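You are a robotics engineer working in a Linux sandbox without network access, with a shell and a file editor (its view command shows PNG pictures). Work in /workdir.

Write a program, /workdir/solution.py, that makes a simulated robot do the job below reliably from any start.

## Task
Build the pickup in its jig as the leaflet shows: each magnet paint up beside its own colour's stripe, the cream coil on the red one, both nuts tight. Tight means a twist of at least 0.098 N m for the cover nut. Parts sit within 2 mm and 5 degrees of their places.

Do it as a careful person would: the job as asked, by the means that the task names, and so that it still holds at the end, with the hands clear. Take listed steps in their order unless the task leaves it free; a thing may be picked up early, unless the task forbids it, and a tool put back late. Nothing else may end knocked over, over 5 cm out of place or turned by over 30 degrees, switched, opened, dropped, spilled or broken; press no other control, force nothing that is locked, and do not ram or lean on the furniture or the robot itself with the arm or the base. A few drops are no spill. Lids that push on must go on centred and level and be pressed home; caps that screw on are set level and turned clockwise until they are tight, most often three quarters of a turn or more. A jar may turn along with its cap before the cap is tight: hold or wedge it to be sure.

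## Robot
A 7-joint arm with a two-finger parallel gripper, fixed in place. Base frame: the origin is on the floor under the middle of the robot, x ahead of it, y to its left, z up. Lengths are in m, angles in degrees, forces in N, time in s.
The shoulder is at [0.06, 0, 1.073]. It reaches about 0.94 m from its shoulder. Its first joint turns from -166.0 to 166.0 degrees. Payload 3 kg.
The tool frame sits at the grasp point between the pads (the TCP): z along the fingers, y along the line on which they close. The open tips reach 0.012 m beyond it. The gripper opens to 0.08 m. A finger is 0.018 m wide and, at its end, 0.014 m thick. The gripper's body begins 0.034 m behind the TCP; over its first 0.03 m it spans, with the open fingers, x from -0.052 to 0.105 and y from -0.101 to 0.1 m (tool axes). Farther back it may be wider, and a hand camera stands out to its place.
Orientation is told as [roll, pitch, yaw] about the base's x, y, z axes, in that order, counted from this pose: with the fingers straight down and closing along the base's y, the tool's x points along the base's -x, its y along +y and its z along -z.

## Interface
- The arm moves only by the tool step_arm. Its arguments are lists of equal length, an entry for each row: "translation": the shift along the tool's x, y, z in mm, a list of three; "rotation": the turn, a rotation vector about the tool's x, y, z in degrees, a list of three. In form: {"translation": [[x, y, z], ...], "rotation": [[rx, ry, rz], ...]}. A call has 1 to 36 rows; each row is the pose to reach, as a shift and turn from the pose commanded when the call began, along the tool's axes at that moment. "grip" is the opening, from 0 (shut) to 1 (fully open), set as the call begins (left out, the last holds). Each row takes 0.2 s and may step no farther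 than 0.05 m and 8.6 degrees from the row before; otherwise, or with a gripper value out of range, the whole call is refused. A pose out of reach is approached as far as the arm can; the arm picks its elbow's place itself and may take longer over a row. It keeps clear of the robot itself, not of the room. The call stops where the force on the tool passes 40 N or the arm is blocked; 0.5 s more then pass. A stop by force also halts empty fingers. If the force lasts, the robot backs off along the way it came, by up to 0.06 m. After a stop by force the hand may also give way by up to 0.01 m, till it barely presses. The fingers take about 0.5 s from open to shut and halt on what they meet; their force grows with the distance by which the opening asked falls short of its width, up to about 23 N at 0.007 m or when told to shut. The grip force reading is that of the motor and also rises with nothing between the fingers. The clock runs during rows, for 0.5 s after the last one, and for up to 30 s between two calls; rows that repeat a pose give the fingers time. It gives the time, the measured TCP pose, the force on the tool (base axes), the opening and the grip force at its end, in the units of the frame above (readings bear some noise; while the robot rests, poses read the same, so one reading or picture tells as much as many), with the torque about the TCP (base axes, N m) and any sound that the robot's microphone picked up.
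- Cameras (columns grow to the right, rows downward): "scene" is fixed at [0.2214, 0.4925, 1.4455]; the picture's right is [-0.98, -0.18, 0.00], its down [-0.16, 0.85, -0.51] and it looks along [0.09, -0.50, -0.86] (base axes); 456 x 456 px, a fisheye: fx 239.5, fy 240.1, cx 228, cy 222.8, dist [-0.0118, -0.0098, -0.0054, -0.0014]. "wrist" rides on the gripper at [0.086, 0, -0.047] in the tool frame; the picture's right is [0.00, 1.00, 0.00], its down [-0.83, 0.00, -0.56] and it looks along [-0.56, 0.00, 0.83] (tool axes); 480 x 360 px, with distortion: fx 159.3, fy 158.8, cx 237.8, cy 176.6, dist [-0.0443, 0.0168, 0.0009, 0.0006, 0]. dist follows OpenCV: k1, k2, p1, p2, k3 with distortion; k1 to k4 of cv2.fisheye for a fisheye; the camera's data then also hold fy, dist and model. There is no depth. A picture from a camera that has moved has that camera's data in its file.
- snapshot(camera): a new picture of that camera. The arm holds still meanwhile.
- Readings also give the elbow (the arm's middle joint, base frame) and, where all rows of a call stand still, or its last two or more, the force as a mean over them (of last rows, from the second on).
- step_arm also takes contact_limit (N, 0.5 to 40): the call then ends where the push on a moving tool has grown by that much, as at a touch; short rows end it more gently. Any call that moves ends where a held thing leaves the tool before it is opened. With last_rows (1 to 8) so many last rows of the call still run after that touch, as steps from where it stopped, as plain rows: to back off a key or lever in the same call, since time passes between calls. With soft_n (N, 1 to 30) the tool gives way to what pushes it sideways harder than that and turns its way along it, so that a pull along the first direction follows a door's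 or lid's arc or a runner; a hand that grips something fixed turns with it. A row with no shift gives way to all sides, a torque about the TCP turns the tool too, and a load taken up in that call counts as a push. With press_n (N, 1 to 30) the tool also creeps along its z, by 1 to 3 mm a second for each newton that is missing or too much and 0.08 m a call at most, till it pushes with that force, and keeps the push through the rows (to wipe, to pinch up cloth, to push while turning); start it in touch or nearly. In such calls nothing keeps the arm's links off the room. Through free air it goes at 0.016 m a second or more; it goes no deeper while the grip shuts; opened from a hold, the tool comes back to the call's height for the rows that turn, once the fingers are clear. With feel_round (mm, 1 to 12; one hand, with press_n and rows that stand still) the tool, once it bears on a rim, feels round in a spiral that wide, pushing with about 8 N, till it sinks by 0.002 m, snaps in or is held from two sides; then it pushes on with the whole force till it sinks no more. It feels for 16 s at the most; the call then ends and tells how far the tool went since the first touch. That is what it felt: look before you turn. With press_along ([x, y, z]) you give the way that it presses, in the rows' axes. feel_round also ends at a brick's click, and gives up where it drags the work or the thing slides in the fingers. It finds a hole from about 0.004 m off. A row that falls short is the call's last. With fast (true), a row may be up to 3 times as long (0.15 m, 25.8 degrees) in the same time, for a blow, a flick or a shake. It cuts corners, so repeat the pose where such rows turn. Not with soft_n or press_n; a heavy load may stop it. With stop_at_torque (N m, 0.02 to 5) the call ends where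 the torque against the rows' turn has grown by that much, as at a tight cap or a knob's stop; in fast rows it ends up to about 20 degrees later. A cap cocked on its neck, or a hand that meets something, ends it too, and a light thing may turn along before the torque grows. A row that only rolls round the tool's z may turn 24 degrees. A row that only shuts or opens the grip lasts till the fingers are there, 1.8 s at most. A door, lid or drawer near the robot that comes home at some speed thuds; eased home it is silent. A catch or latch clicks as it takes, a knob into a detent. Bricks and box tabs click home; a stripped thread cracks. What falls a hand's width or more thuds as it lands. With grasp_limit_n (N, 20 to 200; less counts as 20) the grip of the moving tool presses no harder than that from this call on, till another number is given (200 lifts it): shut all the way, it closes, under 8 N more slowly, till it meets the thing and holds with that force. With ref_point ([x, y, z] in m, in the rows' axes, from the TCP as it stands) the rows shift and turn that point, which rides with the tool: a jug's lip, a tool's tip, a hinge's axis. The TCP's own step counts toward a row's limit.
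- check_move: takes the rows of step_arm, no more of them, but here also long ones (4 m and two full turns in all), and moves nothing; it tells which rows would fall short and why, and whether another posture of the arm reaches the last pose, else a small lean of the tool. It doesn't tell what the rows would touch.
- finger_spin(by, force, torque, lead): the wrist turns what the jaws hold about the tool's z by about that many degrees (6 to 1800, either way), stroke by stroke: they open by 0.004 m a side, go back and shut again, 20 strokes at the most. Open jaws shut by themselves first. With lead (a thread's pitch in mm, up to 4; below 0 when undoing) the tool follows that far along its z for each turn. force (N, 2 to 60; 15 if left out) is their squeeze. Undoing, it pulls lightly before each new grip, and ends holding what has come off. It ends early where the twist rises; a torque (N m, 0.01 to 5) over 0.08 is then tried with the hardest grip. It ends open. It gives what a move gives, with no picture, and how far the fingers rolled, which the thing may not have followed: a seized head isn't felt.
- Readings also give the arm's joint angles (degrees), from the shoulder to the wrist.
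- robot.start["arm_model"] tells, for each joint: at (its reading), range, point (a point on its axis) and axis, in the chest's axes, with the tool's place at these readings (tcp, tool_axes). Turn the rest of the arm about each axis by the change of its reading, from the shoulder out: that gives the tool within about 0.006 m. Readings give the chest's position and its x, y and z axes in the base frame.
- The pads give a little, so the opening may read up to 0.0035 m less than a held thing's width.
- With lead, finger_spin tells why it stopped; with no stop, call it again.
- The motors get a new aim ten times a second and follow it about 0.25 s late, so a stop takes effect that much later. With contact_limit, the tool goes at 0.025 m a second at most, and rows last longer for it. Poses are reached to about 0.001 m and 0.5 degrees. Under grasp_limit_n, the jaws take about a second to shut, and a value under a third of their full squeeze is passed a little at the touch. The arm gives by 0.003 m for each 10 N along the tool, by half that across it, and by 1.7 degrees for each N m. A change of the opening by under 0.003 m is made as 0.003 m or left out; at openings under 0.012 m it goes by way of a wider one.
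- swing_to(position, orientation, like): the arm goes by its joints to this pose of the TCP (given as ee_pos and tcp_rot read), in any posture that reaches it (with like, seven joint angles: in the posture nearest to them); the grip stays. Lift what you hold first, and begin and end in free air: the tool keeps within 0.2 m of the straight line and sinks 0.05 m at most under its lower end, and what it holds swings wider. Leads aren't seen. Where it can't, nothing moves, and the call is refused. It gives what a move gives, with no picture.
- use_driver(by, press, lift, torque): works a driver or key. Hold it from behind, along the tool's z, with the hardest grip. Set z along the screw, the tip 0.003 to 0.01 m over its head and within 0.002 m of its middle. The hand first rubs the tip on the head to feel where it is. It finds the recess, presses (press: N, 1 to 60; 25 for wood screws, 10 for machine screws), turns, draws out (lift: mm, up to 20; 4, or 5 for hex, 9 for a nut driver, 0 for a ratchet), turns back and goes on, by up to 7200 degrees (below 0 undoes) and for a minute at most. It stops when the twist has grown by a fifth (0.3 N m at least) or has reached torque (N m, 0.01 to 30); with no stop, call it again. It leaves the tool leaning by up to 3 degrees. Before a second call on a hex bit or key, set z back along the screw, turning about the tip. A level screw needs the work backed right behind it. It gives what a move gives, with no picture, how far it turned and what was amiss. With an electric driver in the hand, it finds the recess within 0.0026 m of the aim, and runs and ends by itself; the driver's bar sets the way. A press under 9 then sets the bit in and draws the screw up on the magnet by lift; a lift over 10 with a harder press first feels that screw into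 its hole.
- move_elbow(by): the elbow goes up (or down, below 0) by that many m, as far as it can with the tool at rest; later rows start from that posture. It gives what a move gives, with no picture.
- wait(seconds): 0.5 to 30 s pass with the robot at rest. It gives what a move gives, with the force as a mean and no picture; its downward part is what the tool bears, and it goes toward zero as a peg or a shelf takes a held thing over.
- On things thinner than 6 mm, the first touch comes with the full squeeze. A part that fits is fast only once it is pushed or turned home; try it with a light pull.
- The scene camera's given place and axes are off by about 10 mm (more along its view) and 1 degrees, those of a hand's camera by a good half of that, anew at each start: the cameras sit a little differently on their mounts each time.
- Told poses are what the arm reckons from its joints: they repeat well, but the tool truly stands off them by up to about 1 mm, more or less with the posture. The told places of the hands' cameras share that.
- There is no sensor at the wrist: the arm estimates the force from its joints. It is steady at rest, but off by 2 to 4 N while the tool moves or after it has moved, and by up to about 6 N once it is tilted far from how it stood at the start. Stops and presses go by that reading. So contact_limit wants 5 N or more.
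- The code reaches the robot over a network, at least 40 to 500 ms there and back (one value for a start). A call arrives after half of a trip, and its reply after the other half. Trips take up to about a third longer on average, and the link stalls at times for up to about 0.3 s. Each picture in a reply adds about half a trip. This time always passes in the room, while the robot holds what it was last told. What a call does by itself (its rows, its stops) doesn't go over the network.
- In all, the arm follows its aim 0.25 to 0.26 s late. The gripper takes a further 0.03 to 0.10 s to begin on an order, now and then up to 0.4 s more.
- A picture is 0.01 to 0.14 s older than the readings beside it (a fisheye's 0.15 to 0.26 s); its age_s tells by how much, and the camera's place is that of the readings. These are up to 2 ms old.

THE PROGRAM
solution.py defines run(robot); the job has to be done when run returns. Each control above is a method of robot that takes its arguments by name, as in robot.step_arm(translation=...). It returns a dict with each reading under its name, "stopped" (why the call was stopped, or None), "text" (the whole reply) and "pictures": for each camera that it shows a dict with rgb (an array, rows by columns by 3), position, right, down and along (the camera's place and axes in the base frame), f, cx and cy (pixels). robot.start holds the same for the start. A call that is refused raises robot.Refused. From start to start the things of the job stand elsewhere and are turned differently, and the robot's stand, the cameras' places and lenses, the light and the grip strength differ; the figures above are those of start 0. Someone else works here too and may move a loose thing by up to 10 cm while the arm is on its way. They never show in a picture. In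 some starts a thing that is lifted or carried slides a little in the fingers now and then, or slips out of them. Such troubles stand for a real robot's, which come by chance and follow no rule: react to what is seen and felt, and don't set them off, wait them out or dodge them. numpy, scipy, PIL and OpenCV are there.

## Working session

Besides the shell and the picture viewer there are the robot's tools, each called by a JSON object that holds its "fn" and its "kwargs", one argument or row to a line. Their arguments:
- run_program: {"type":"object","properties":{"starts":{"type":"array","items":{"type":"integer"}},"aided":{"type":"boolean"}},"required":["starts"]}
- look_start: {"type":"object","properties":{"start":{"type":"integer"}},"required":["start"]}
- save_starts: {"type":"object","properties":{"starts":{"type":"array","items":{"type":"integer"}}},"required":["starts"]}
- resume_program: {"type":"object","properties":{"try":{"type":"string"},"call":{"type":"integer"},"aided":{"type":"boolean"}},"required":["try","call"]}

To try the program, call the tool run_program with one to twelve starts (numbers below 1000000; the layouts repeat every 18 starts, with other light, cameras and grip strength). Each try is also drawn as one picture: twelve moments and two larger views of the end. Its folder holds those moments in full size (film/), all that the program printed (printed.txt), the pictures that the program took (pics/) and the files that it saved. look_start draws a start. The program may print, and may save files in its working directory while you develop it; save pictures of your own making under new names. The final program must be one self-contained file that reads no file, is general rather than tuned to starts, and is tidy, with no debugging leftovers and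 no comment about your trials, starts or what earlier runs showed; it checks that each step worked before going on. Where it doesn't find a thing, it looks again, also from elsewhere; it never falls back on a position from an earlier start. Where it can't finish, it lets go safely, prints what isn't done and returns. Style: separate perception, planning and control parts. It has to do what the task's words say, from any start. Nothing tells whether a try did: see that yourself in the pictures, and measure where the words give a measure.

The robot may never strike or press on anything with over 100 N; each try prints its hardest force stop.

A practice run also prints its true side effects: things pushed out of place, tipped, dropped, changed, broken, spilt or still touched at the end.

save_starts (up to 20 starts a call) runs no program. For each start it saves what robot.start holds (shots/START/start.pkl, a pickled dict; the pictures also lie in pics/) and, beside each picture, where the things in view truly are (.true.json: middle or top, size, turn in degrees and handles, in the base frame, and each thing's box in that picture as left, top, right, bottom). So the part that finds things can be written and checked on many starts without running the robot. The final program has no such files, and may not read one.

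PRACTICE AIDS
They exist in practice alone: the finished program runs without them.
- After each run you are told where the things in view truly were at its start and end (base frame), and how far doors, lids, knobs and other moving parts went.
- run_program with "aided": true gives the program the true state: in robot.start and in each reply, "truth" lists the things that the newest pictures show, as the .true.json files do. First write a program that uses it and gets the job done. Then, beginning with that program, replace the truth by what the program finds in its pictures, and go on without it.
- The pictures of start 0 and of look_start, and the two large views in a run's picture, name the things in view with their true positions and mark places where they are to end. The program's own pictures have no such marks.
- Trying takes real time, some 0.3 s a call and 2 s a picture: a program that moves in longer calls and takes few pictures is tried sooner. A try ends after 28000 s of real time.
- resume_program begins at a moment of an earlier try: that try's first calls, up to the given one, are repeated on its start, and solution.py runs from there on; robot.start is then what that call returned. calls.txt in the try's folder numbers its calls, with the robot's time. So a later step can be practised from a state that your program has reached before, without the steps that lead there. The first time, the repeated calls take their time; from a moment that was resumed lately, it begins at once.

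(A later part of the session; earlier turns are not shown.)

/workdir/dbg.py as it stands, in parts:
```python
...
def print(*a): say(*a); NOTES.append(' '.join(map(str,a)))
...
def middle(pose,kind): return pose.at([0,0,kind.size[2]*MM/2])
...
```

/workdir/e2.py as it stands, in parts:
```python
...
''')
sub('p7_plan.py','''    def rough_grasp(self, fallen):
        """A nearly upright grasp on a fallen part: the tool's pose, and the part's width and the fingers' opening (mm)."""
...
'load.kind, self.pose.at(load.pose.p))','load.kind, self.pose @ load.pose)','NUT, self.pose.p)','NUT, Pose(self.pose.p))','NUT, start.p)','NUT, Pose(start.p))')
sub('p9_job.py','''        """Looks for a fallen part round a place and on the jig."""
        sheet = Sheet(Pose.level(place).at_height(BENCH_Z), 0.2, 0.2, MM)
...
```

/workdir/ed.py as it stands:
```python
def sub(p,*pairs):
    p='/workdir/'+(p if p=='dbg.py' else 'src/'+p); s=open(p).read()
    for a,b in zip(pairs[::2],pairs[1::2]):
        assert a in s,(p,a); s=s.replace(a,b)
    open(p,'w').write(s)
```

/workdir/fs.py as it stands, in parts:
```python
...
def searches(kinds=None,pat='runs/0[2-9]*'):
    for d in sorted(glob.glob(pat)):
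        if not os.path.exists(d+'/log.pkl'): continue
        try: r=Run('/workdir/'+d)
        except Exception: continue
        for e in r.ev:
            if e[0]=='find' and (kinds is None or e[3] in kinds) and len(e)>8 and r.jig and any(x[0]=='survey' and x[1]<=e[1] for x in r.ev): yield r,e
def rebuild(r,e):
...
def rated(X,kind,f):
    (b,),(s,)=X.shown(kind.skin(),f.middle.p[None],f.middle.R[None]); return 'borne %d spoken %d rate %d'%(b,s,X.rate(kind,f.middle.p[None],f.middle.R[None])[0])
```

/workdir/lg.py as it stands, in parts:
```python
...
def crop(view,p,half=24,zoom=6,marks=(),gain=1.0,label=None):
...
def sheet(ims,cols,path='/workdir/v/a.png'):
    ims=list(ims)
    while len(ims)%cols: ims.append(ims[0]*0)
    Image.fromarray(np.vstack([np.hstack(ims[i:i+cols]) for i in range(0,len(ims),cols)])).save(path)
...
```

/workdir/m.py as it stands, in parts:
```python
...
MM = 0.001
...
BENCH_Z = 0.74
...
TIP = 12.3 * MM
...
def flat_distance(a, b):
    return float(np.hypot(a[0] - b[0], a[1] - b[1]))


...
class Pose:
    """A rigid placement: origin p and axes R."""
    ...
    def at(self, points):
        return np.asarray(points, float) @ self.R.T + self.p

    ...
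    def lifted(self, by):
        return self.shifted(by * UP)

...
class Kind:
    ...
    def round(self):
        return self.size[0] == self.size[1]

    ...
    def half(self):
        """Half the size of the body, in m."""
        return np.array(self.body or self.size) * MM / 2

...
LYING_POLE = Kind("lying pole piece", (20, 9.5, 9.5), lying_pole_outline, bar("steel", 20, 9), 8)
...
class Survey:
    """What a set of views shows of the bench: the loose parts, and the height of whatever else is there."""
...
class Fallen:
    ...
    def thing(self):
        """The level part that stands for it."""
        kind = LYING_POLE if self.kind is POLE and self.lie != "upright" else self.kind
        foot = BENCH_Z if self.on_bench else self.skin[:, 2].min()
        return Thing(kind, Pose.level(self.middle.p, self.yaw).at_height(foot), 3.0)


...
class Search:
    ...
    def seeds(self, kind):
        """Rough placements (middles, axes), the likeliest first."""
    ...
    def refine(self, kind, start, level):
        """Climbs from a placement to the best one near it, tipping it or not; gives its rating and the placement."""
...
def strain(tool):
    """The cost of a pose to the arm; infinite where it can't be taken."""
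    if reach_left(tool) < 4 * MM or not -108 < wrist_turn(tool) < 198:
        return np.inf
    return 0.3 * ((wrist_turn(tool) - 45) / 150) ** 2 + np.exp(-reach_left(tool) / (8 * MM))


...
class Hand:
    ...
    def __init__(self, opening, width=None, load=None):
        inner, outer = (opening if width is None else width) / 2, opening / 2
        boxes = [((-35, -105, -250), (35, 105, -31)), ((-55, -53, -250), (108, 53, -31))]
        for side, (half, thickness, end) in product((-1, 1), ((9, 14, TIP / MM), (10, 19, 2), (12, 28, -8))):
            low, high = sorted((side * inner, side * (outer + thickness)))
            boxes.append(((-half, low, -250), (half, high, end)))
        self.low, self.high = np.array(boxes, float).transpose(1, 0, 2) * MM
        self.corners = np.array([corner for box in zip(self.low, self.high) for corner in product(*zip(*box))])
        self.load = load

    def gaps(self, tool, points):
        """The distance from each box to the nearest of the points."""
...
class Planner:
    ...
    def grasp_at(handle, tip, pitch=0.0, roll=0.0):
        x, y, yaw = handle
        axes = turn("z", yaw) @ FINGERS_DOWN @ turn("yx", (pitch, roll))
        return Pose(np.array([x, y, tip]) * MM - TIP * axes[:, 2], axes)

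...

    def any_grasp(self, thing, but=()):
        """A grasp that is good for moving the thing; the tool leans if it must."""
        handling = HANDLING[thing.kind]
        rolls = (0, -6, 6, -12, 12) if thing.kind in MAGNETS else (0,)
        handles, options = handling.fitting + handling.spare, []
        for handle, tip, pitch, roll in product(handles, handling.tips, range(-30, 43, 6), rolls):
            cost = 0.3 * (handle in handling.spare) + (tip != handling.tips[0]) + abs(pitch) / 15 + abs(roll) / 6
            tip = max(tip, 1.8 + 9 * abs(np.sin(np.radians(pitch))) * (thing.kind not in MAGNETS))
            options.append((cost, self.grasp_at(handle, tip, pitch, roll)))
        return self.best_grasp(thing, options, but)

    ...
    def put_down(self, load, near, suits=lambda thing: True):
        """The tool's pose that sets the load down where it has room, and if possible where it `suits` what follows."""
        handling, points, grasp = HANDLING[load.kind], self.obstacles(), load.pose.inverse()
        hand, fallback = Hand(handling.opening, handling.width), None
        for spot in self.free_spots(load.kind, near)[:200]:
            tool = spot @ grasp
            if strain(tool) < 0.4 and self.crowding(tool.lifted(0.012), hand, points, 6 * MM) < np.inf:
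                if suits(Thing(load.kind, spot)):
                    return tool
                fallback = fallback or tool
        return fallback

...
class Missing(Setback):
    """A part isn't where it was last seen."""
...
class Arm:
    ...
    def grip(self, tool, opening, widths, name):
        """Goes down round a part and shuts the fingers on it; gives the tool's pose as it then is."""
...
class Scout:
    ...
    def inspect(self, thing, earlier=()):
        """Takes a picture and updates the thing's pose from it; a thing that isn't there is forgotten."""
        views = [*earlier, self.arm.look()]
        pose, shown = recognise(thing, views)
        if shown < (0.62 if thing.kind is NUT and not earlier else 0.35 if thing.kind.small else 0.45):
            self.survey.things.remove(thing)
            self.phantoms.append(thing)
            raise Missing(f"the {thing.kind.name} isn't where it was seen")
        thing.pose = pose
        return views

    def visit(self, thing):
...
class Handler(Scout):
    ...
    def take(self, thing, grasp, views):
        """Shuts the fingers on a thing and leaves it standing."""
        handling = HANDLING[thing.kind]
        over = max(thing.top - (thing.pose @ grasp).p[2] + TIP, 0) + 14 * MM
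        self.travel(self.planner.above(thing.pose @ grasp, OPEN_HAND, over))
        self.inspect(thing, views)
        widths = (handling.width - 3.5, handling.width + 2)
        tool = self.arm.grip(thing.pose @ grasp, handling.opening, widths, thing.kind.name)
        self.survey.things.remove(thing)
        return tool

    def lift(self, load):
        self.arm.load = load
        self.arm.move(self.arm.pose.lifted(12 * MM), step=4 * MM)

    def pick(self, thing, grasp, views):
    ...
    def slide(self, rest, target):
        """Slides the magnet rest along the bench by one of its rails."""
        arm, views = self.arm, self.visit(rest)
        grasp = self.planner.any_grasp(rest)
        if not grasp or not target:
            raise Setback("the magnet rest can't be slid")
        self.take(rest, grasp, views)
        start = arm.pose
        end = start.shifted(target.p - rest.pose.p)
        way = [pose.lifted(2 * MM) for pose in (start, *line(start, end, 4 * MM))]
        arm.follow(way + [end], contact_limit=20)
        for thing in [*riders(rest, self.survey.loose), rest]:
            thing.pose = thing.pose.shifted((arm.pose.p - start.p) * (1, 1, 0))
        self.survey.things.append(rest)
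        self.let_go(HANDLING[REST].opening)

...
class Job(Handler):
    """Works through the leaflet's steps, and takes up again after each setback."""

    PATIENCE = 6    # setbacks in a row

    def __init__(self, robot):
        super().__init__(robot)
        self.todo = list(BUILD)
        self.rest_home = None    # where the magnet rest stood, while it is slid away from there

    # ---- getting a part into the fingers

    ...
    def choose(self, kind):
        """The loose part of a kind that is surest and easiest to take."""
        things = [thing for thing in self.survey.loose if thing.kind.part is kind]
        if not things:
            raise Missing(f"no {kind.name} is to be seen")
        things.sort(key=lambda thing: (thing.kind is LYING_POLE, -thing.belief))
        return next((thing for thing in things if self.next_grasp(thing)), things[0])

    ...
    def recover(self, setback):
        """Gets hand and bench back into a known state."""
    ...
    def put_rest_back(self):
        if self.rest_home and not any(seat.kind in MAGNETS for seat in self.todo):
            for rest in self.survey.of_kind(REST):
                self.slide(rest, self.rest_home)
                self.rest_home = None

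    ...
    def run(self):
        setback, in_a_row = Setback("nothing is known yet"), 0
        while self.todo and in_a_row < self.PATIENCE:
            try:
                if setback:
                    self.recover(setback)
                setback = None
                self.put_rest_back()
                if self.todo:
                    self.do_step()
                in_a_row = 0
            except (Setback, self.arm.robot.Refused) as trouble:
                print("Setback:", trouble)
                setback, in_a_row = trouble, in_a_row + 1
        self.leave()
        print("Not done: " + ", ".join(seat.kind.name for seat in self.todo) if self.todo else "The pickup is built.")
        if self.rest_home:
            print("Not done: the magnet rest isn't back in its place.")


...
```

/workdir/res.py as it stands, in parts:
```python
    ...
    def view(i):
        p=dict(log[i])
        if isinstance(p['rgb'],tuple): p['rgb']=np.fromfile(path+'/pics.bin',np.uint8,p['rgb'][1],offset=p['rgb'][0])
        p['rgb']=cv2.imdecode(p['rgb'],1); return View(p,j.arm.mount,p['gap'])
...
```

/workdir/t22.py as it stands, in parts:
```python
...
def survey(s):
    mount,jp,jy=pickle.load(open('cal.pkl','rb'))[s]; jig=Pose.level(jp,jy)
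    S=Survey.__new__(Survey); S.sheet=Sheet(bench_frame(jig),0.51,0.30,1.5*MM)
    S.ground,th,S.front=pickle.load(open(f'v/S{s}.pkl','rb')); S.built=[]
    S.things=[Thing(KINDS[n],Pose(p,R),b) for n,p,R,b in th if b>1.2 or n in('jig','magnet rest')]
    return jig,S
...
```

```bash
cd /workdir && cat > t62.py <<'E'
from fs import *
for r,e in searches(['pole piece'],'runs/035*'):
    b=rebuild(r,e)
    if not b: continue
    X,tr,idx=b
    t=min(tr,key=lambda t:np.linalg.norm(np.array(t['centre'])[:2]-e[4][:2]))
    f=Fallen(POLE,Pose(np.array(t['centre'])))
    print(r.dir,e[1],t['centre'],t['tilt'],rated(X,POLE,f))
    starts=[]
    for start in map(Pose,*X.seeds(POLE)):
        if len(starts)<4 and all(flat_distance(start.p,o.p)>2*POLE.half[1] or abs(start.R[:,2]@o.R[:,2])<0.6 for o in starts): starts.append(start)
    for s in starts:
        for lev in (True,False):
            b,p=X.refine(POLE,s,lev); print('   ',lev,((p.p-f.middle.p)*1000).round(1),p.R[:,2].round(2),rated(X,POLE,Fallen(POLE,p)))
    sheet([crop(r.view(i),t['centre'],half=24,zoom=5) for i in idx],5,'v/a%d.png'%e[1])
E
python3 t62.py
```

```text
/workdir/runs/035_start1047 235 [0.832, 0.199, 0.75] 0 borne -266 spoken 1288 rate 395
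    True [ -57.3 -217.7   11.3] [ 0.9  -0.44  0.  ] borne -6 spoken 7 rate 21
    False [ -86.4 -187.7   11.4] [0.87 0.49 0.01] borne -7 spoken 8 rate 30
    True [ -92.5 -176.2   11.3] [-0. -1.  0.] borne -24 spoken 25 rate 94
    False [ -91.7 -175.5   11.3] [ 0.18 -0.98  0.09] borne -29 spoken 30 rate 97
    True [ -52.7 -183.5   11.3] [-0.1   0.99  0.  ] borne -11 spoken 12 rate 43
    False [ -81.8 -180.8   13. ] [ 0.92  0.31 -0.24] borne -3 spoken 4 rate 27
    True [ -79.6 -181.5   16.6] [0. 0. 1.] borne -9 spoken 10 rate 22
    False [ -77.2 -195.5   16.5] [-0.44  0.37  0.82] borne -3 spoken 4 rate 23
/workdir/runs/035_start1047 318 [0.629, 0.199, 0.75] 0 borne -184 spoken 1233 rate 458
    True [ 150.8 -184.    11.3] [-0.07  1.    0.  ] borne -21 spoken 22 rate 60
    False [ 150.9 -198.2   12.7] [ 0.13  0.98 -0.18] borne -8 spoken 9 rate 32
    True [-194.9 -194.8    0. ] [0. 0. 1.] borne 0 spoken 1 rate 0
    False [-194.9 -194.8    0.4] [-0.26 -0.02  0.96] borne 0 spoken 1 rate 0
    True [-199.9 -194.8   -5.3] [0.34 0.94 0.  ] borne 0 spoken 1 rate 0
    False [-199.9 -194.8   -5.1] [ 0.71  0.7  -0.02] borne 0 spoken 1 rate 0
    True [-199.9 -194.8   -5.3] [0.98 0.18 0.  ] borne 0 spoken 1 rate 0
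    False [-199.9 -194.8   -5.1] [ 0.96 -0.26 -0.02] borne 0 spoken 1 rate 0
```

View /workdir/v/a318.png

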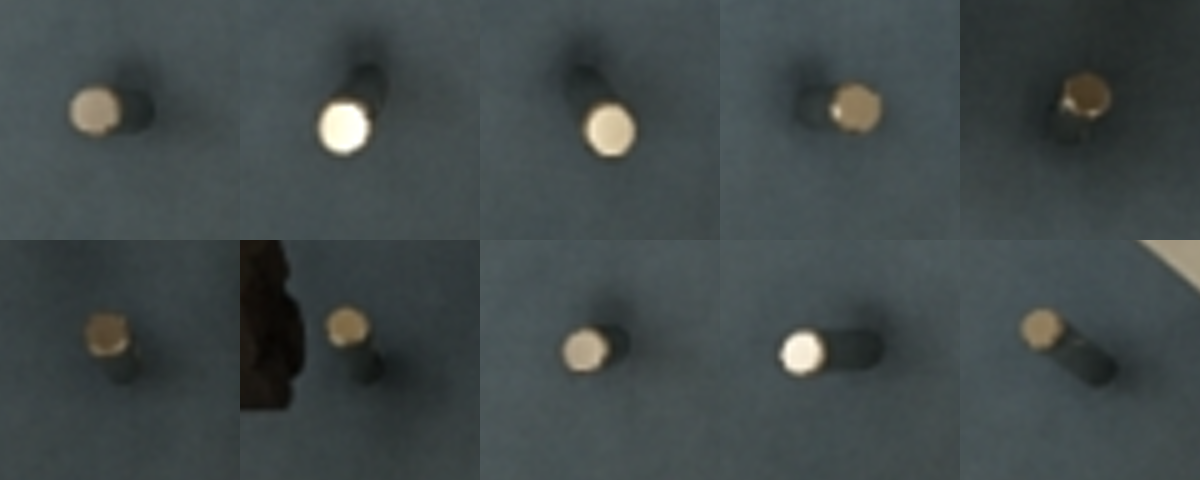

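```bash
cd /workdir && python3 - <<'E'
from ed import sub
sub('p9_job.py',
'''            self.survey.things.remove(thing)
            self.phantoms.append(thing)
            raise Missing(f"the {thing.kind.name} isn't where it was seen")
        thing.pose = pose
        return views
''','''            self.forget(thing)
            raise Missing(f"the {thing.kind.name} isn't where it was seen")
        thing.pose = pose
        return views

    def forget(self, thing):
        self.survey.things.remove(thing)
        self.phantoms.append(thing)
''',
'''        tool = self.arm.grip(thing.pose @ grasp, handling.opening, widths, thing.kind.name)
        self.survey.things.remove(thing)
''','''        try:
            tool = self.arm.grip(thing.pose @ grasp, handling.opening, widths, thing.kind.name)
        except Setback:
            if self.arm.gap < 2:
                self.forget(thing)
            raise
        self.survey.things.remove(thing)
''',
'''        grasp = self.planner.any_grasp(rest)
        if not grasp or not target:
''','''        grasp = target and self.planner.any_grasp(rest, bound_for=target)
        if not grasp:
''',
'''        things.sort(key=lambda thing: (thing.kind is LYING_POLE, -thing.belief))
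''','''        things = [thing for thing in things if thing.belief > Survey.CERTAIN] or things
        things.sort(key=lambda thing: (thing.kind is LYING_POLE, -thing.belief))
''',
'''    PATIENCE = 6    # setbacks in a row''','''    PATIENCE = 10    # setbacks in a row''',
'''                if setback:
                    self.recover(setback)
                setback = None
                self.put_rest_back()
                if self.todo:
''','''                if setback:
                    self.recover(setback)
                else:
                    self.put_rest_back()
                setback = None
                if self.todo:
''')
sub('p7_plan.py',
'''    def any_grasp(self, thing, but=()):
        """A grasp that is good for moving the thing; the tool leans if it must."""''',
'''    def any_grasp(self, thing, but=(), bound_for=None):
        """A grasp that is good for moving the thing, if possible all the way to a pose; the tool leans if it must."""''',
'''            options.append((cost, self.grasp_at(handle, tip, pitch, roll)))
''','''            grasp = self.grasp_at(handle, tip, pitch, roll)
            options.append((cost + (min(strain(bound_for @ grasp), 5) if bound_for else 0), grasp))
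''',
'''        self.load = load

    def gaps(''','''        self.tips = self.corners[self.corners[:, 2] > TIP - MM]
        self.load = load

    def gaps(''',
'''            tool = spot @ grasp
''','''            tool = spot @ grasp
            tool = tool.lifted(max(0.0, BENCH_Z + 1.2 * MM - tool.at(hand.tips)[:, 2].min()))
''')
E
sh bld.sh; grep -n "def recover" -A14 m.py
```

```text
2237:    def recover(self, setback):
2238-        """Gets hand and bench back into a known state."""
2239-        if isinstance(setback, Missing) and not self.lacking():
2240-            return
2241-        self.free_hand()
2242-        if not self.jig:
2243-            self.measure_jig()
2244-        if isinstance(setback, Astray):
2245-            self.retrieve(setback.kind.part, setback.place)
2246-        self.take_stock()
2247-
2248-    # ---- the whole job
2249-
2250-    def put_rest_back(self):
2251-        if self.rest_home and not any(seat.kind in MAGNETS for seat in self.todo):
```

{"fn": "run_program", "kwargs": {
  "starts": [1048,1053,1055,1056,1057,1058],
  "aided": true
}}

```text
start 1048: the program ran to its end; ended at 2023 s after 1171 calls; force stops 0; side effects: none; picture: runs/038_start1048/film.png
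truly, at the start (base frame, m): baseplate middle [0.28, 0.476, 0.758], turned 61.0 degrees; red magnet middle [0.296, 0.791, 0.757], turned -23.0 degrees; cream coil middle [0.387, 0.346, 0.747], turned -100.0 degrees; blue magnet middle [0.317, 0.841, 0.757], turned -23.0 degrees; black coil middle [0.495, 0.38, 0.747], turned -51.0 degrees; pole piece middle [0.43, 0.643, 0.75], turned 177.0 degrees; pole piece middle [0.404, 0.702, 0.75], turned 45.0 degrees; pole piece middle [0.368, 0.622, 0.762], turned -4.0 degrees; pole piece middle [0.074, 0.709, 0.75], turned 47.0 degrees; pole piece middle [0.165, 0.559, 0.75], turned -149.0 degrees; pole piece middle [0.374, 0.544, 0.762], turned 123.0 degrees; pole piece middle [0.409, 0.538, 0.762], turned 162.0 degrees; pole piece middle [0.378, 0.723, 0.75], turned 107.0 degrees; pole piece middle [0.022, 0.743, 0.75], turned -105.0 degrees; pole piece middle [0.268, 0.589, 0.75], turned 45.0 degrees; pickup cover middle [0.572, 0.451, 0.748], turned -64.0 degrees
truly, at the end (base frame, m): pickup cover middle [0.388, 0.578, 0.769], turned -45.0 degrees; cover nut middle [0.344, 0.621, 0.783], turned 80.0 degrees; cover nut middle [0.431, 0.536, 0.783], turned -31.0 degrees; pickup leaflet middle [0.67, 0.736, 0.873], turned -51.0 degrees; magnet rest middle [0.304, 0.816, 0.747], turned -22.0 degrees; pole holder middle [0.182, 0.663, 0.748], turned -45.0 degrees; burnt valve middle [0.622, 0.315, 0.786], turned -45.0 degrees; valve holder middle [0.622, 0.315, 0.75], turned -41.0 degrees
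['1x SLIP cream coil step 4', '1x Setback: the cream coil has slipped from the fingers', '1x SLIP pole piece step 10', '1x Setback: the pole piece has slipped from the fingers', '1x SLIP nut step 17', '1x Setback: the nut has slipped from the fingers', '1x The pickup is built.']
END todo 0 calls 1171 pics 421 t 2022.8 MB 665 cpu 144

start 1053: the program ran to its end; ended at 2188 s after 1302 calls; force stops 0; side effects: none; picture: runs/038_start1053/film.png
truly, at the start (base frame, m): baseplate middle [0.288, 0.398, 0.758], turned 167.0 degrees; red magnet middle [0.289, 0.754, 0.757], turned -44.0 degrees; cream coil middle [0.414, 0.336, 0.747], turned 79.0 degrees; blue magnet middle [0.326, 0.793, 0.757], turned -44.0 degrees; black coil middle [0.495, 0.405, 0.747], turned -45.0 degrees; pole piece middle [0.471, 0.613, 0.75], turned 130.0 degrees; pole piece middle [0.412, 0.535, 0.762], turned 29.0 degrees; pole piece middle [0.378, 0.521, 0.762], turned 88.0 degrees; pole piece middle [0.337, 0.602, 0.762], turned -105.0 degrees; pole piece middle [0.273, 0.583, 0.75], turned 24.0 degrees; pickup cover middle [0.538, 0.541, 0.748], turned -121.0 degrees; cover nut middle [0.69, 0.5, 0.745], turned 74.0 degrees; cover nut middle [0.729, 0.547, 0.745], turned 107.0 degrees; burnt valve middle [0.622, 0.315, 0.786], turned -45.0 degrees; cage nut middle [0.699, 0.216, 0.905], turned -45.0 degrees; valve holder middle [0.622, 0.315, 0.75], turned -41.0 degrees
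truly, at the end (base frame, m): pickup cover middle [0.388, 0.579, 0.769], turned -45.0 degrees; cover nut middle [0.344, 0.621, 0.783], turned 153.0 degrees; cover nut middle [0.749, 0.561, 0.745], turned 119.0 degrees; pickup leaflet middle [0.604, 0.797, 0.873], turned -40.0 degrees; magnet rest middle [0.307, 0.774, 0.747], turned -44.0 degrees; pole holder middle [0.183, 0.663, 0.748], turned -45.0 degrees; burnt valve middle [0.622, 0.315, 0.786], turned -45.0 degrees; valve holder middle [0.622, 0.315, 0.75], turned -41.0 degrees
["1x Setback: the black coil isn't where it was seen", '1x Setback: the fingers shut to 0 mm on the nut', '9x Setback: no nut is to be seen', '1x Not done: nut']
END todo 1 calls 1302 pics 495 t 2187.9 MB 701 cpu 253

start 1055: the program ran to its end; ended at 1825 s after 827 calls; force stops 1, the hardest at 40 N; side effects: none; picture: runs/038_start1055/film.png
truly, at the start (base frame, m): baseplate middle [0.396, 0.343, 0.758], turned -55.0 degrees; red magnet middle [0.371, 0.643, 0.757], turned -44.0 degrees; cream coil middle [0.487, 0.256, 0.747], turned 54.0 degrees; blue magnet middle [0.409, 0.682, 0.757], turned -44.0 degrees; black coil middle [0.624, 0.211, 0.747], turned -50.0 degrees; pole piece middle [0.165, 0.53, 0.75], turned 44.0 degrees; pole piece middle [0.41, 0.775, 0.75], turned -126.0 degrees; pole piece middle [0.338, 0.584, 0.75], turned 86.0 degrees; pole piece middle [0.576, 0.582, 0.75], turned -34.0 degrees; pole piece middle [0.491, 0.37, 0.75], turned -125.0 degrees; pole piece middle [0.546, 0.511, 0.745], turned 134.0 degrees; pole piece middle [0.341, 0.446, 0.75], turned -123.0 degrees; pickup cover middle [0.631, 0.332, 0.748], turned -50.0 degrees; cover nut middle [0.628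, 0.553, 0.745], turned -108.0 degrees; cover nut middle [0.715, 0.375, 0.745], turned 80.0 degrees; pole holder middle [0.288, 0.557, 0.748], turned -45.0 degrees
truly, at the end (base frame, m): baseplate middle [0.493, 0.473, 0.77], turned -45.0 degrees; pickup cover middle [0.494, 0.473, 0.769], turned -45.0 degrees; cover nut middle [0.537, 0.43, 0.783], turned -47.0 degrees; cover nut middle [0.45, 0.515, 0.783], turned 139.0 degrees; pickup leaflet middle [0.756, 0.639, 0.873], turned -37.0 degrees; magnet rest middle [0.39, 0.662, 0.747], turned -44.0 degrees; pole holder middle [0.288, 0.557, 0.748], turned -45.0 degrees; burnt valve middle [0.728, 0.209, 0.786], turned -45.0 degrees; valve holder middle [0.728, 0.209, 0.75], turned -41.0 degrees
['1x The pickup is built.']
END todo 0 calls 827 pics 284 t 1824.7 MB 436 cpu 62

start 1056: the program ran to its end; ended at 1534 s after 831 calls; force stops 0; side effects: none; picture: runs/038_start1056/film.png
truly, at the start (base frame, m): baseplate middle [0.249, 0.449, 0.758], turned -17.0 degrees; red magnet middle [0.185, 0.738, 0.757], turned -42.0 degrees; cream coil middle [0.365, 0.269, 0.747], turned -52.0 degrees; blue magnet middle [0.22, 0.779, 0.757], turned -42.0 degrees; black coil middle [0.411, 0.425, 0.747], turned -34.0 degrees; pole piece middle [0.29, 0.317, 0.75], turned -155.0 degrees; pickup cover middle [0.577, 0.455, 0.748], turned 110.0 degrees; cover nut middle [0.453, 0.594, 0.745], turned 11.0 degrees; cover nut middle [0.601, 0.557, 0.745], turned 82.0 degrees; cage nut middle [0.628, 0.216, 0.905], turned -45.0 degrees; rectifier valve middle [0.655, 0.189, 0.843], turned -45.0 degrees; valve cage middle [0.694, 0.15, 0.864], turned -45.0 degrees; power valve middle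 [0.693, 0.151, 0.846], turned -45.0 degrees; burnt valve middle [0.552, 0.315, 0.786], turned -45.0 degrees; cage nut middle [0.761, 0.083, 0.905], turned -45.0 degrees; shield can middle [0.733, 0.112, 0.842], turned -45.0 degrees
truly, at the end (base frame, m): pickup cover middle [0.317, 0.579, 0.769], turned 135.0 degrees; cover nut middle [0.36, 0.536, 0.783], turned -41.0 degrees; cover nut middle [0.274, 0.622, 0.783], turned 145.0 degrees; pickup leaflet middle [0.574, 0.78, 0.873], turned -48.0 degrees; magnet rest middle [0.203, 0.759, 0.747], turned -42.0 degrees; pole holder middle [0.112, 0.663, 0.748], turned -45.0 degrees; burnt valve middle [0.552, 0.315, 0.786], turned -45.0 degrees; valve holder middle [0.552, 0.315, 0.75], turned -41.0 degrees
['1x The pickup is built.']
END todo 0 calls 831 pics 287 t 1533.7 MB 436 cpu 52

start 1057: the program ran to its end; ended at 1470 s after 739 calls; force stops 0; side effects: none; picture: runs/038_start1057/film.png
truly, at the start (base frame, m): baseplate middle [0.407, 0.139, 0.758], turned -35.0 degrees; red magnet middle [0.39, 0.483, 0.757], turned -59.0 degrees; cream coil middle [0.531, 0.069, 0.747], turned -99.0 degrees; blue magnet middle [0.436, 0.511, 0.757], turned -59.0 degrees; black coil middle [0.569, 0.154, 0.747], turned -59.0 degrees; pole piece middle [0.171, 0.381, 0.75], turned 159.0 degrees; pole piece middle [0.574, 0.321, 0.762], turned -92.0 degrees; pole piece middle [0.5, 0.448, 0.75], turned -122.0 degrees; pole piece middle [0.591, 0.399, 0.75], turned -142.0 degrees; pole piece middle [0.433, 0.21, 0.75], turned -147.0 degrees; pole piece middle [0.347, 0.228, 0.75], turned -25.0 degrees; pickup cover middle [0.66, 0.224, 0.748], turned -44.0 degrees; cover nut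 middle [0.653, 0.331, 0.745], turned -136.0 degrees; cover nut middle [0.606, 0.195, 0.745], turned -165.0 degrees; pole holder middle [0.289, 0.416, 0.748], turned -45.0 degrees; burnt valve middle [0.728, 0.068, 0.786], turned -45.0 degrees
truly, at the end (base frame, m): baseplate middle [0.494, 0.331, 0.77], turned -45.0 degrees; pickup cover middle [0.494, 0.331, 0.769], turned -45.0 degrees; cover nut middle [0.451, 0.374, 0.783], turned -88.0 degrees; cover nut middle [0.537, 0.288, 0.783], turned -132.0 degrees; pickup leaflet middle [0.766, 0.432, 0.873], turned -47.0 degrees; magnet rest middle [0.413, 0.497, 0.747], turned -59.0 degrees; pole holder middle [0.289, 0.416, 0.748], turned -45.0 degrees; burnt valve middle [0.728, 0.068, 0.786], turned -45.0 degrees; valve holder middle [0.728, 0.068, 0.75], turned -41.0 degrees
['1x The pickup is built.']
END todo 0 calls 739 pics 254 t 1470.2 MB 436 cpu 47

start 1058: the program ran to its end; ended at 1550 s after 963 calls; force stops 0; side effects: none; picture: runs/038_start1058/film.png
truly, at the start (base frame, m): baseplate middle [0.502, 0.455, 0.758], turned -94.0 degrees; red magnet middle [0.723, 0.522, 0.757], turned -117.0 degrees; cream coil middle [0.53, 0.148, 0.747], turned -150.0 degrees; blue magnet middle [0.771, 0.497, 0.757], turned -117.0 degrees; black coil middle [0.615, 0.135, 0.747], turned -76.0 degrees; pole piece middle [0.552, 0.235, 0.75], turned 94.0 degrees; pole piece middle [0.647, 0.542, 0.75], turned 50.0 degrees; pole piece middle [0.678, 0.613, 0.75], turned -118.0 degrees; pole piece middle [0.502, 0.56, 0.75], turned -70.0 degrees; pole piece middle [0.528, 0.265, 0.75], turned -98.0 degrees; pole piece middle [0.597, 0.363, 0.75], turned -17.0 degrees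; pickup cover middle [0.708, 0.07, 0.748], turned -97.0 degrees
truly, at the end (base frame, m): baseplate middle [0.683, 0.285, 0.77], turned -90.0 degrees; red magnet middle [0.562, 0.031, 0.751], turned 90.0 degrees; cream coil middle [0.53, 0.148, 0.747], turned -150.0 degrees; blue magnet middle [0.771, 0.497, 0.757], turned -117.0 degrees; black coil middle [0.615, 0.135, 0.747], turned -76.0 degrees; pole piece middle [0.552, 0.235, 0.75], turned 94.0 degrees; pole piece middle [0.556, 0.203, 0.75], turned -68.0 degrees; pole piece middle [0.647, 0.542, 0.75], turned 50.0 degrees; pole piece middle [0.678, 0.613, 0.75], turned -118.0 degrees; pole piece middle [0.502, 0.56, 0.75], turned -70.0 degrees; pole piece middle [0.528, 0.265, 0.75], turned -98.0 degrees; pole piece middle [0.597, 0.363, 0.75], turned -17.0 degrees; pole piece middle [0.578, 0.299, 0.75], turned -70.0 degrees; pickup cover middle [0.708, 0.07, 0.748], turned -97.0 degrees; cover nut middle [0.797, 0.234, 0.745], turned 65.0 degrees; cover nut middle [0.796, 0.011, 0.745], turned -176.0 degrees
["1x Setback: the baseplate isn't felt in its seat", '1x SLIP baseplate step 0', '1x Setback: the baseplate has slipped from the fingers', "1x Setback: the red magnet isn't felt in its seat", '1x SLIP red magnet step 1', '1x Setback: the red magnet has slipped from the fingers', '8x Setback: no red magnet is to be seen', '1x Not done: red magnet, blue magnet, black coil, cream coil, pole piece,']
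END todo 17 calls 963 pics 393 t 1550.2 MB 702 cpu 357
```

```bash
cd /workdir; grep -n "fetch nut" runs/038_start1053/trace.txt | head -3; awk '/fetch nut\(61/{f=1} f' runs/038_start1053/trace.txt | head -32 | cut -c1-220; grep -m1 "^\[[0-9|]*\] *\[(" runs/038_start1053/trace.txt | cut -c1-700; echo ======; head -90 runs/038_start1058/trace.txt | cut -c1-200
```

```text
292:[766|283] fetch nut(-61.0, 0, 25)
329:[840|302] fetch nut(61.0, 0, 25)
341:[898|326] fetch nut(61.0, 0, 25)
[840|302] fetch nut(61.0, 0, 25)
[840|302]  visit nut[263. 219. -12.]b1.95
[842|303]      seen nut 1 shown 1.00 moved [-0.2 -0.2] 0.0 | true [-0.8 -0.1 -0.5]  tilt 0
[842|303]  move_aside nut[263. 219. -12.]b1.95
[844|304]        seen nut 2 shown 0.97 moved [-0.1 -0.2] 0.0 | true [-0.6  0.1 -0.5]  tilt 0
[847|305]     lower off [-0.03  0.16  0.43]
[848|305] Setback: the fingers shut to 0 mm on the nut
[848|305] recover
[851|305]  look_over_bench
[851|305]   straighten_arm
[898|326]  [('magne', -195, 82, -12, 1.78)]
[898|326]    NOT FOUND nut [(-62, -1, 31, 0), (267, 242, -7, 0)]
[898|326] fetch nut(61.0, 0, 25)
[898|326] Setback: no nut is to be seen
[898|326] recover
[901|326]  look_over_bench
[901|326]   straighten_arm
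[948|347]  [('magne', -195, 82, -12, 1.78)]
[948|347]    NOT FOUND nut [(-62, -1, 31, 0), (267, 242, -7, 0)]
[948|347] fetch nut(61.0, 0, 25)
[948|347] Setback: no nut is to be seen
[948|347] recover
[951|347]  look_over_bench
[951|347]   straighten_arm
[998|368]  [('magne', -195, 82, -12, 1.75)]
[998|368]    NOT FOUND nut [(-62, -1, 31, 0), (267, 242, -7, 0)]
[998|368] fetch nut(61.0, 0, 25)
[998|368] Setback: no nut is to be seen
[998|368] recover
[1001|368]  look_over_bench
[1001|368]   straighten_arm
[1048|389]  [('magne', -195, 82, -12, 1.78)]
[68|33]  [('cover', 132, 80, -12, 2.01), ('basep', 56, -198, -12, 1.65), ('cream', 189, -152, -12, 2.0), ('black', 198, -46, -12, 1.92), ('red m', -194, 54, 2, 1.83), ('blue ', -196, 108, 2, 1.91), ('magne', -195, 81, -12, 1.0), ('nut', 269, 158, -12, 1.98), ('nut', 263, 218, -12, 1.95), ('pole ', -165, -189, -12, 2.46), ('pole ', -199, -15, -12, 2.45), ('pole ', -85, -78, -12, 2.42), ('pole ', -243, -11, -12, 2.42), ('pole ', 33, 82, -12, 2.34), ('pole ', -279, -164, -12, 2.33), ('pole ', -350, -5, -12, 2.19), ('pole ', -53, -19, 0, 1.62), ('pole ', 33, -47, 0, 1.55), ('pole ', 47, -13, 0, 1.43)]
======
[0|-1] recover
[0|-1]  measure_jig
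[26|12]  jig [0.6847 0.2841 0.752 ] -90.00626398030062 [ 0.0035  0.0006 -0.017   0.0063 -0.0006  0.0034  0.0005]
[26|12]  look_over_bench
[68|33]  [('cover', 215, 25, -12, 2.03), ('basep', -170, -181, -12, 1.91), ('cream', 137, -153, -12, 2.05), ('black', 150, -68, -12, 1.92), ('red m', -237, 40, 2, 1.85), ('blue ', -211, 87, 2, 1.83), 
[68|33] move_aside pole piece[ 7. -3.  0.]b1.92
[68|33]  visit pole piece[ 7. -3.  0.]b1.92
[70|34]      seen pole piece 1 shown 0.80 moved [0.  0.7] 0.0 | true [-1.7  0.2  0. ]  tilt 0
[72|35]       seen pole piece 2 shown 0.71 moved [-0.2 -0.2] 0.0 | true [-1.6  0.3  0. ]  tilt 0
[75|36]    lower off [-0.44 -0.21  0.23]
[77|37]     gap 8.1 grasp [ 0.   0.  25.3] tilt 0
[78|37]  set_down
[80|38]     held pole piece [1.1 0.2 0.5] tilt 0 vs 0 
[82|39]      held pole piece [ 2.1 -0.3  0.3] tilt 1 vs 0 
[82|39]   lower off [ 0.29 -0.33  0.78]
[94|43] fetch baseplate(0, 0, 0)
[94|43]  visit baseplate[-170. -181.  -12.]b1.91
[96|44]      seen baseplate 1 shown 0.88 moved [-0.1  0.3] -0.3 | true [-2.1  0.7  0. ] 180.0 tilt 0
[98|45]       seen baseplate 2 shown 0.71 moved [-0.1 -0.1] 0.0 | true [-1.9  0.8  0. ] 180.0 tilt 0
[101|46]    lower off [0.09 0.09 0.59]
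[103|47]     gap 52.3 grasp [-26.    0.   19.3] tilt 0
[104|47] insert baseplate(0, 0, 0)
[106|48]    held baseplate [-0.9  1.8 -0.4] tilt 0 vs 0 yaw -180
[108|49]     held baseplate [-0.6  1.8 -0.2] tilt 0 vs 0 yaw -180
[108|49]  lower off [0.17 0.14 0.29]
[116|51]   lower off [0.26 0.1  0.9 ]
[116|51]  touch -1.6
[119|51] Setback: the baseplate isn't felt in its seat
[119|51] recover
[122|51]  retrieve
[143|61]      FOUND baseplate [0. 0. 7.] upright z [0. 0. 1.] bench False down False | true [-1.7  0.9 10.9] tilt 0 yaw 0
[147|62]        ! step_arm stopped in row 10: the force on the tool changed by as much as was ask F [1.4, -1.5, 1.2] gap 0.0 []
[148|63]     lower off [0.24 0.49 0.91]
[148|63]    touch -1.6
[151|63]   lift_off
[156|65]    lower off [-0.29  0.07 -0.16]
[159|66]    set_down
[161|67]       held baseplate [-1.   2.   0.1] tilt 0 vs 0 yaw -180
[163|68]        held baseplate [-1.4  2.   0.1] tilt 0 vs 0 yaw 180
[163|68]     lower off [0.31 0.5  0.52]
[178|74]      FOUND baseplate [ 269. -134.   -5.] upright z [0. 0. 1.] bench True down False | true [-2.6  0.4 10.9] tilt 0 yaw 0
[178|74]   visit baseplate[ 269. -134.  -12.]b3.00
[180|75]       seen baseplate 1 shown 0.85 moved [-0.7 -0.6] 0.2 | true [-1.9  1.1  0. ] 179.8 tilt 0
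[180|75]  look_over_bench
[180|75]   straighten_arm
[227|96]  [('cover', 215, 25, -12, 2.05), ('basep', 270, -135, -12, 2.02), ('cream', 137, -153, -12, 2.06), ('black', 150, -68, -12, 1.92), ('red m', -237, 40, 2, 1.87), ('blue ', -211, 87, 2, 1.85), 
[227|96] fetch baseplate(0, 0, 0)
[227|96]  visit baseplate[ 270. -135.  -12.]b2.02
[229|97]      seen baseplate 1 shown 0.80 moved [-0.1  0.4] 0.0 | true [-2.  1.  0.] -0.2 tilt 0
[231|98]       seen baseplate 2 shown 0.84 moved [ 0. -0.] -0.0 | true [-2.  1.  0.] -0.2 tilt 0
[234|99]    lower off [-0.23  0.23  0.27]
[236|100]     gap 52.3 grasp [-26.    0.   19.3] tilt 0
[237|100]   SLIP at [ 244. -136.   21.] from [ 244. -136.   10.] dt 1.7 rows 5
[237|100]     ! step_arm stopped in row 5: the held thing left the tool; the commanded pose is  F [1.0, 1.0, 0.3] gap 0.0 []
[237|100] Setback: the baseplate has slipped from the fingers
[237|100] recover
[240|100]  retrieve
[252|106]      FOUND baseplate [ 267. -133.   -5.] upright z [0. 0. 1.] bench True down False | true [-2.3  0.6 10.9] tilt 0 yaw 0
[252|106]   visit baseplate[ 267. -133.  -12.]b3.00
[254|107]       seen baseplate 1 shown 0.86 moved [-0.2 -0.3] -0.2 | true [-2.1  1.   0. ] -179.9 tilt 0
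[254|107]  look_over_bench
[254|107]   straighten_arm
[301|128]  [('cover', 215, 25, -12, 2.03), ('basep', 268, -133, -12, 2.02), ('cream', 137, -153, -12, 2.05), ('black', 150, -68, -12, 1.92), ('red m', -237, 40, 2, 1.87), ('blue ', -211, 87, 2, 1.84),
[301|128] fetch baseplate(0, 0, 0)
[301|128]  visit baseplate[ 268. -133.  -12.]b2.02
[303|129]      seen baseplate 1 shown 0.81 moved [0.1 0.5] 0.1 | true [-2.3  1.1  0. ] 0.1 tilt 0
[305|130]       seen baseplate 2 shown 0.88 moved [-0.1 -0.1] -0.0 | true [-2.2  1.2  0. ] 0.2 tilt 0
[308|131]    lower off [0.75 0.18 0.74]
[310|132]     gap 52.3 grasp [-26.    0.   19.3] tilt 0
[311|132] insert baseplate(0, 0, 0)
[313|133]    held baseplate [-0.4  1.8 -0.5] tilt 0 vs 0 yaw -0
[315|134]     held baseplate [-0.6  1.9  0.1] tilt 0 vs 0 yaw -0
[315|134]  lower off [ 0.18 -0.    0.59]
[323|136]   lower off [0.49 0.81 1.  ]
[323|136]  touch -1.5
[335|140]   seated baseplate (array([-0.1,  0.1,  0. ]), -0.4)
[335|140] tick_off baseplate(0, 0, 0)
[335|140] fetch red magnet(0, -12.8, 2)
[335|140]  visit red magnet[-237.   40.    2.]b1.87
[337|141]      seen red magnet 1 shown 0.97 moved [-0.3 -0.9] 0.1 | true [-1.3  1.9  0. ] 179.8 tilt 0
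[337|141]  move_aside red magnet[-236.   40.    2.]b1.87
[339|142]        seen red magnet 2 shown 0.83 moved [-0.1  0. ] -0.1 | true [-1.2  1.9  0. ] 179.9 tilt 0
[342|143]     lower off [0.59 0.51 0.09]
[344|144]      gap 21.3 grasp [-3.8 -0.  13.5] tilt 18
[345|144]   set_down
[347|145]      held red magnet [-1.8  1.8  0.8] tilt 0 vs 0 yaw 180
[349|146]       held red magnet [-1.4  2.2  0.1] tilt 0 vs 0 yaw 180
[349|146]    lower off [ 0.43 -0.51  0.01]
[352|146]  visit red magnet[-179. -180.  -12.]b3.00
[354|147]      seen red magnet 1 shown 0.90 moved [0.9 1.8] 0.2 | true [-2.1 -0.4  0. ] 179.7 tilt 0
```

```bash
cd /workdir && sed -n '91,135p' runs/038_start1058/trace.txt | cut -c1-200; echo; grep -h "^\[[0-9|]*\]  touch" runs/03[1-8]*/trace.txt | awk '{print $3}' | sort -n | awk '{a[NR]=$1} END{print NR, a[1],a[2],a[3],a[4],a[5],a[6],a[7],a[8],a[9],a[10],a[20],a[int(NR/2)],a[NR-20],a[NR-5],a[NR-4],a[NR-3],a[NR-2],a[NR-1],a[NR]}'; for d in runs/03[158]*; do echo $d $(grep -h "^\[[0-9|]*\]  touch" $d/trace.txt | awk '{printf "%s ",$3}'); done
```

```text
[356|148]       seen red magnet 2 shown 0.93 moved [ 0. -0.] -0.0 | true [-2.1 -0.4  0. ] 179.7 tilt 0
[359|149]    lower off [ 0.41  0.24 -0.04]
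[361|150]     gap 21.3 grasp [ 0.   0.  13.8] tilt 0
[362|150] insert red magnet(0, -12.8, 2)
[364|151]    held red magnet [ 0.3  1.2 -0.1] tilt 0 vs 0 yaw 180
[366|152]     held red magnet [-0.3  1.2  0.4] tilt 0 vs 0 yaw 180
[366|152]  lower off [0.37 0.33 0.94]
[374|154]   lower off [ 0.11 -0.39  0.65]
[374|154]  touch -1.8
[377|154] Setback: the red magnet isn't felt in its seat
[377|154] recover
[380|154]  retrieve
[401|164]      FOUND red magnet [ -0. -13.   5.] upright z [0. 0. 1.] bench False down False | true [-2.1  0.7  0. ] tilt 0 yaw 0
[406|166]     lower off [ 0.17 -0.01  0.92]
[406|166]    touch -1.6
[409|166]   lift_off
[414|168]    lower off [ 0.11 -0.04  0.2 ]
[417|169]    set_down
[418|169]     SLIP at [ 62. -35. 105.] from [  1. -14.  30.] dt 2.4 rows 20
[418|169]       ! step_arm stopped in row 7: the held thing left the tool; the commanded pose is  F [-0.1, 1.7, -0.2] gap 0.0 []
[418|169] Setback: the red magnet has slipped from the fingers
[418|169] recover
[421|169]  retrieve
[442|179]      FOUND red magnet [ 19. -67.   7.] sideways z [-0.22  0.98  0.02] bench False down False | true [-3.  -0.4  1.1] tilt 92 yaw 0
[442|179]   lift_off
[447|181]    lower off [ 0.2  -0.42  0.13]
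[450|182]    set_down
[452|183]       held red magnet [ 4.3 -2.1 -9.3] tilt 92 vs 0 yaw 180
[454|184]        held red magnet [  4.1  -2.  -10.1] tilt 92 vs 0 yaw 180
[454|184]     lower off [-0.68 -0.4  -0.14]
[469|190]      FOUND red magnet [ 254. -121.   -1.] sideways z [ 1. -0.  0.] bench True down False | true [-2.1  0.8 -0. ] tilt 90 yaw 0
[469|190]   topple
[474|192]    lower off [-0.61 -0.45  0.66]
[490|198]      FOUND red magnet [ 253. -120.   -1.] sideways z [ 1. -0.  0.] bench True down False | true [-2.8 -0.1 -0. ] tilt 90 yaw 0
[490|198]   topple
[495|200]    lower off [-0.03 -0.13  0.53]
[511|206]      FOUND red magnet [ 253. -120.   -1.] sideways z [ 1. -0.  0.] bench True down False | true [-2.5  0.1 -0. ] tilt 90 yaw 0
[511|206]   topple
[516|208]    lower off [-0.64 -0.61  0.29]
[532|214]      FOUND red magnet [ 254. -120.   -1.] sideways z [ 1. -0.  0.] bench True down False | true [-2.4  1.1 -0. ] tilt 90 yaw 0
[532|214]   topple
[537|216]    lower off [-0.19  0.11 -0.26]
[553|222]      FOUND red magnet [ 253. -120.   -1.] sideways z [1. 0. 0.] bench True down False | true [-3.   0.2 -0. ] tilt 90 yaw 0
[553|222]   topple
[558|224]    lower off [-0.77 -0.37 -0.38]

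310 -1.8 -1.6 -1.5 -1.0 -1.0 -1.0 -0.9 -0.9 -0.8 -0.8 -0.5 0.8 1.4 1.5 1.6 1.6 1.6 1.7 1.7
runs/031_start1023 0.7 0.7 0.8 0.7 0.8 0.8 0.7 0.7 0.8 0.6 0.7 0.7 1.0 0.8 0.6 0.8 0.6 0.6
runs/031_start1024 -0.1 -0.3 -0.4 -0.3 -0.2 -0.4 -0.7 -0.5 -0.5 -0.3 -0.3 -0.4 -0.4 -0.4 -0.5 -0.3 -0.4 -0.3
runs/031_start1025 1.1 1.1 1.1 1.0 1.0 0.8 1.0 0.7 1.0 1.1 1.0 1.0 0.9 0.8 0.9 0.9 1.1 0.3
runs/031_start1027 0.9 0.6 0.7 0.4 0.8 0.7 0.5 0.6 0.5 0.4 0.6 0.8 0.5 0.5 0.2 0.8 0.6 0.6
runs/031_start1033 1.1 1.1 1.1 0.7 0.8 0.9 0.9 1.0 1.0 0.8 1.0 1.0 1.0 1.1 0.9 1.0 1.0 1.1
runs/031_start1036 1.7 1.5 1.5 1.6 1.5 1.3 1.7 1.5 1.5 1.6 1.5 1.3 1.3 1.1 0.6 1.4 1.4 1.3
runs/035_start1044 1.0 0.9 0.9 1.0 0.9 0.5 1.0 0.8 1.0 0.8 1.0 0.8 0.8 0.9 1.2 1.3 1.0 0.9
runs/035_start1046 1.3 0.9 1.1 1.1 0.9 1.0 0.8 0.9 0.9 0.8 0.9 0.9 0.5 0.9 0.7 0.8 0.8 0.8
runs/035_start1047 0.4 0.4 0.4 0.4 0.4 0.3 0.3 0.3 0.5 0.4 0.3 0.2 0.5 0.3 0.4 0.3 0.5 0.4
runs/035_start1049 1.2 0.9 0.9 0.7 0.8 0.9 0.8 1.0 0.7 0.7 0.8 0.7 0.7 0.7 0.9 0.8 1.0 0.6
runs/035_start1050 1.0 1.2 1.1 0.8 1.0 0.8 1.0 1.3 0.8 1.0 1.1 0.9 0.9 0.9 1.1 1.1 1.2 1.0
runs/035_start1052 1.6 1.3 1.5 1.2 1.4 1.4 1.5 1.3 1.4 1.3 1.4 1.5 1.3 1.3 1.4 1.3 1.5 1.3
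runs/038_start1048 0.9 0.6 0.6 0.6 0.8 0.7 0.7 0.6 0.7 0.7 0.8 0.6 0.6 0.7 0.6 0.8 0.7 0.9
runs/038_start1053 -0.3 -0.3 -0.6 -0.6 -0.6 -0.8 -0.6 -0.9 -0.6 -0.7 -0.8 -0.9 -0.8 -1.0 -1.0 -0.5 -1.0
runs/038_start1055 0.7 0.7 0.5 0.7 0.6 0.6 0.7 0.6 0.6 0.5 0.6 0.6 0.6 0.5 0.2 0.5 0.5 0.7
runs/038_start1056 1.0 1.3 1.3 1.2 1.1 1.2 1.2 1.0 0.9 1.0 1.0 1.0 1.1 1.0 1.0 1.4 1.0 0.9
runs/038_start1057 1.2 1.5 1.4 1.2 1.2 1.2 1.2 1.1 1.0 1.2 1.3 1.4 1.1 1.1 1.2 1.2 1.2 1.2
runs/038_start1058 -1.6 -1.5 -1.8
```

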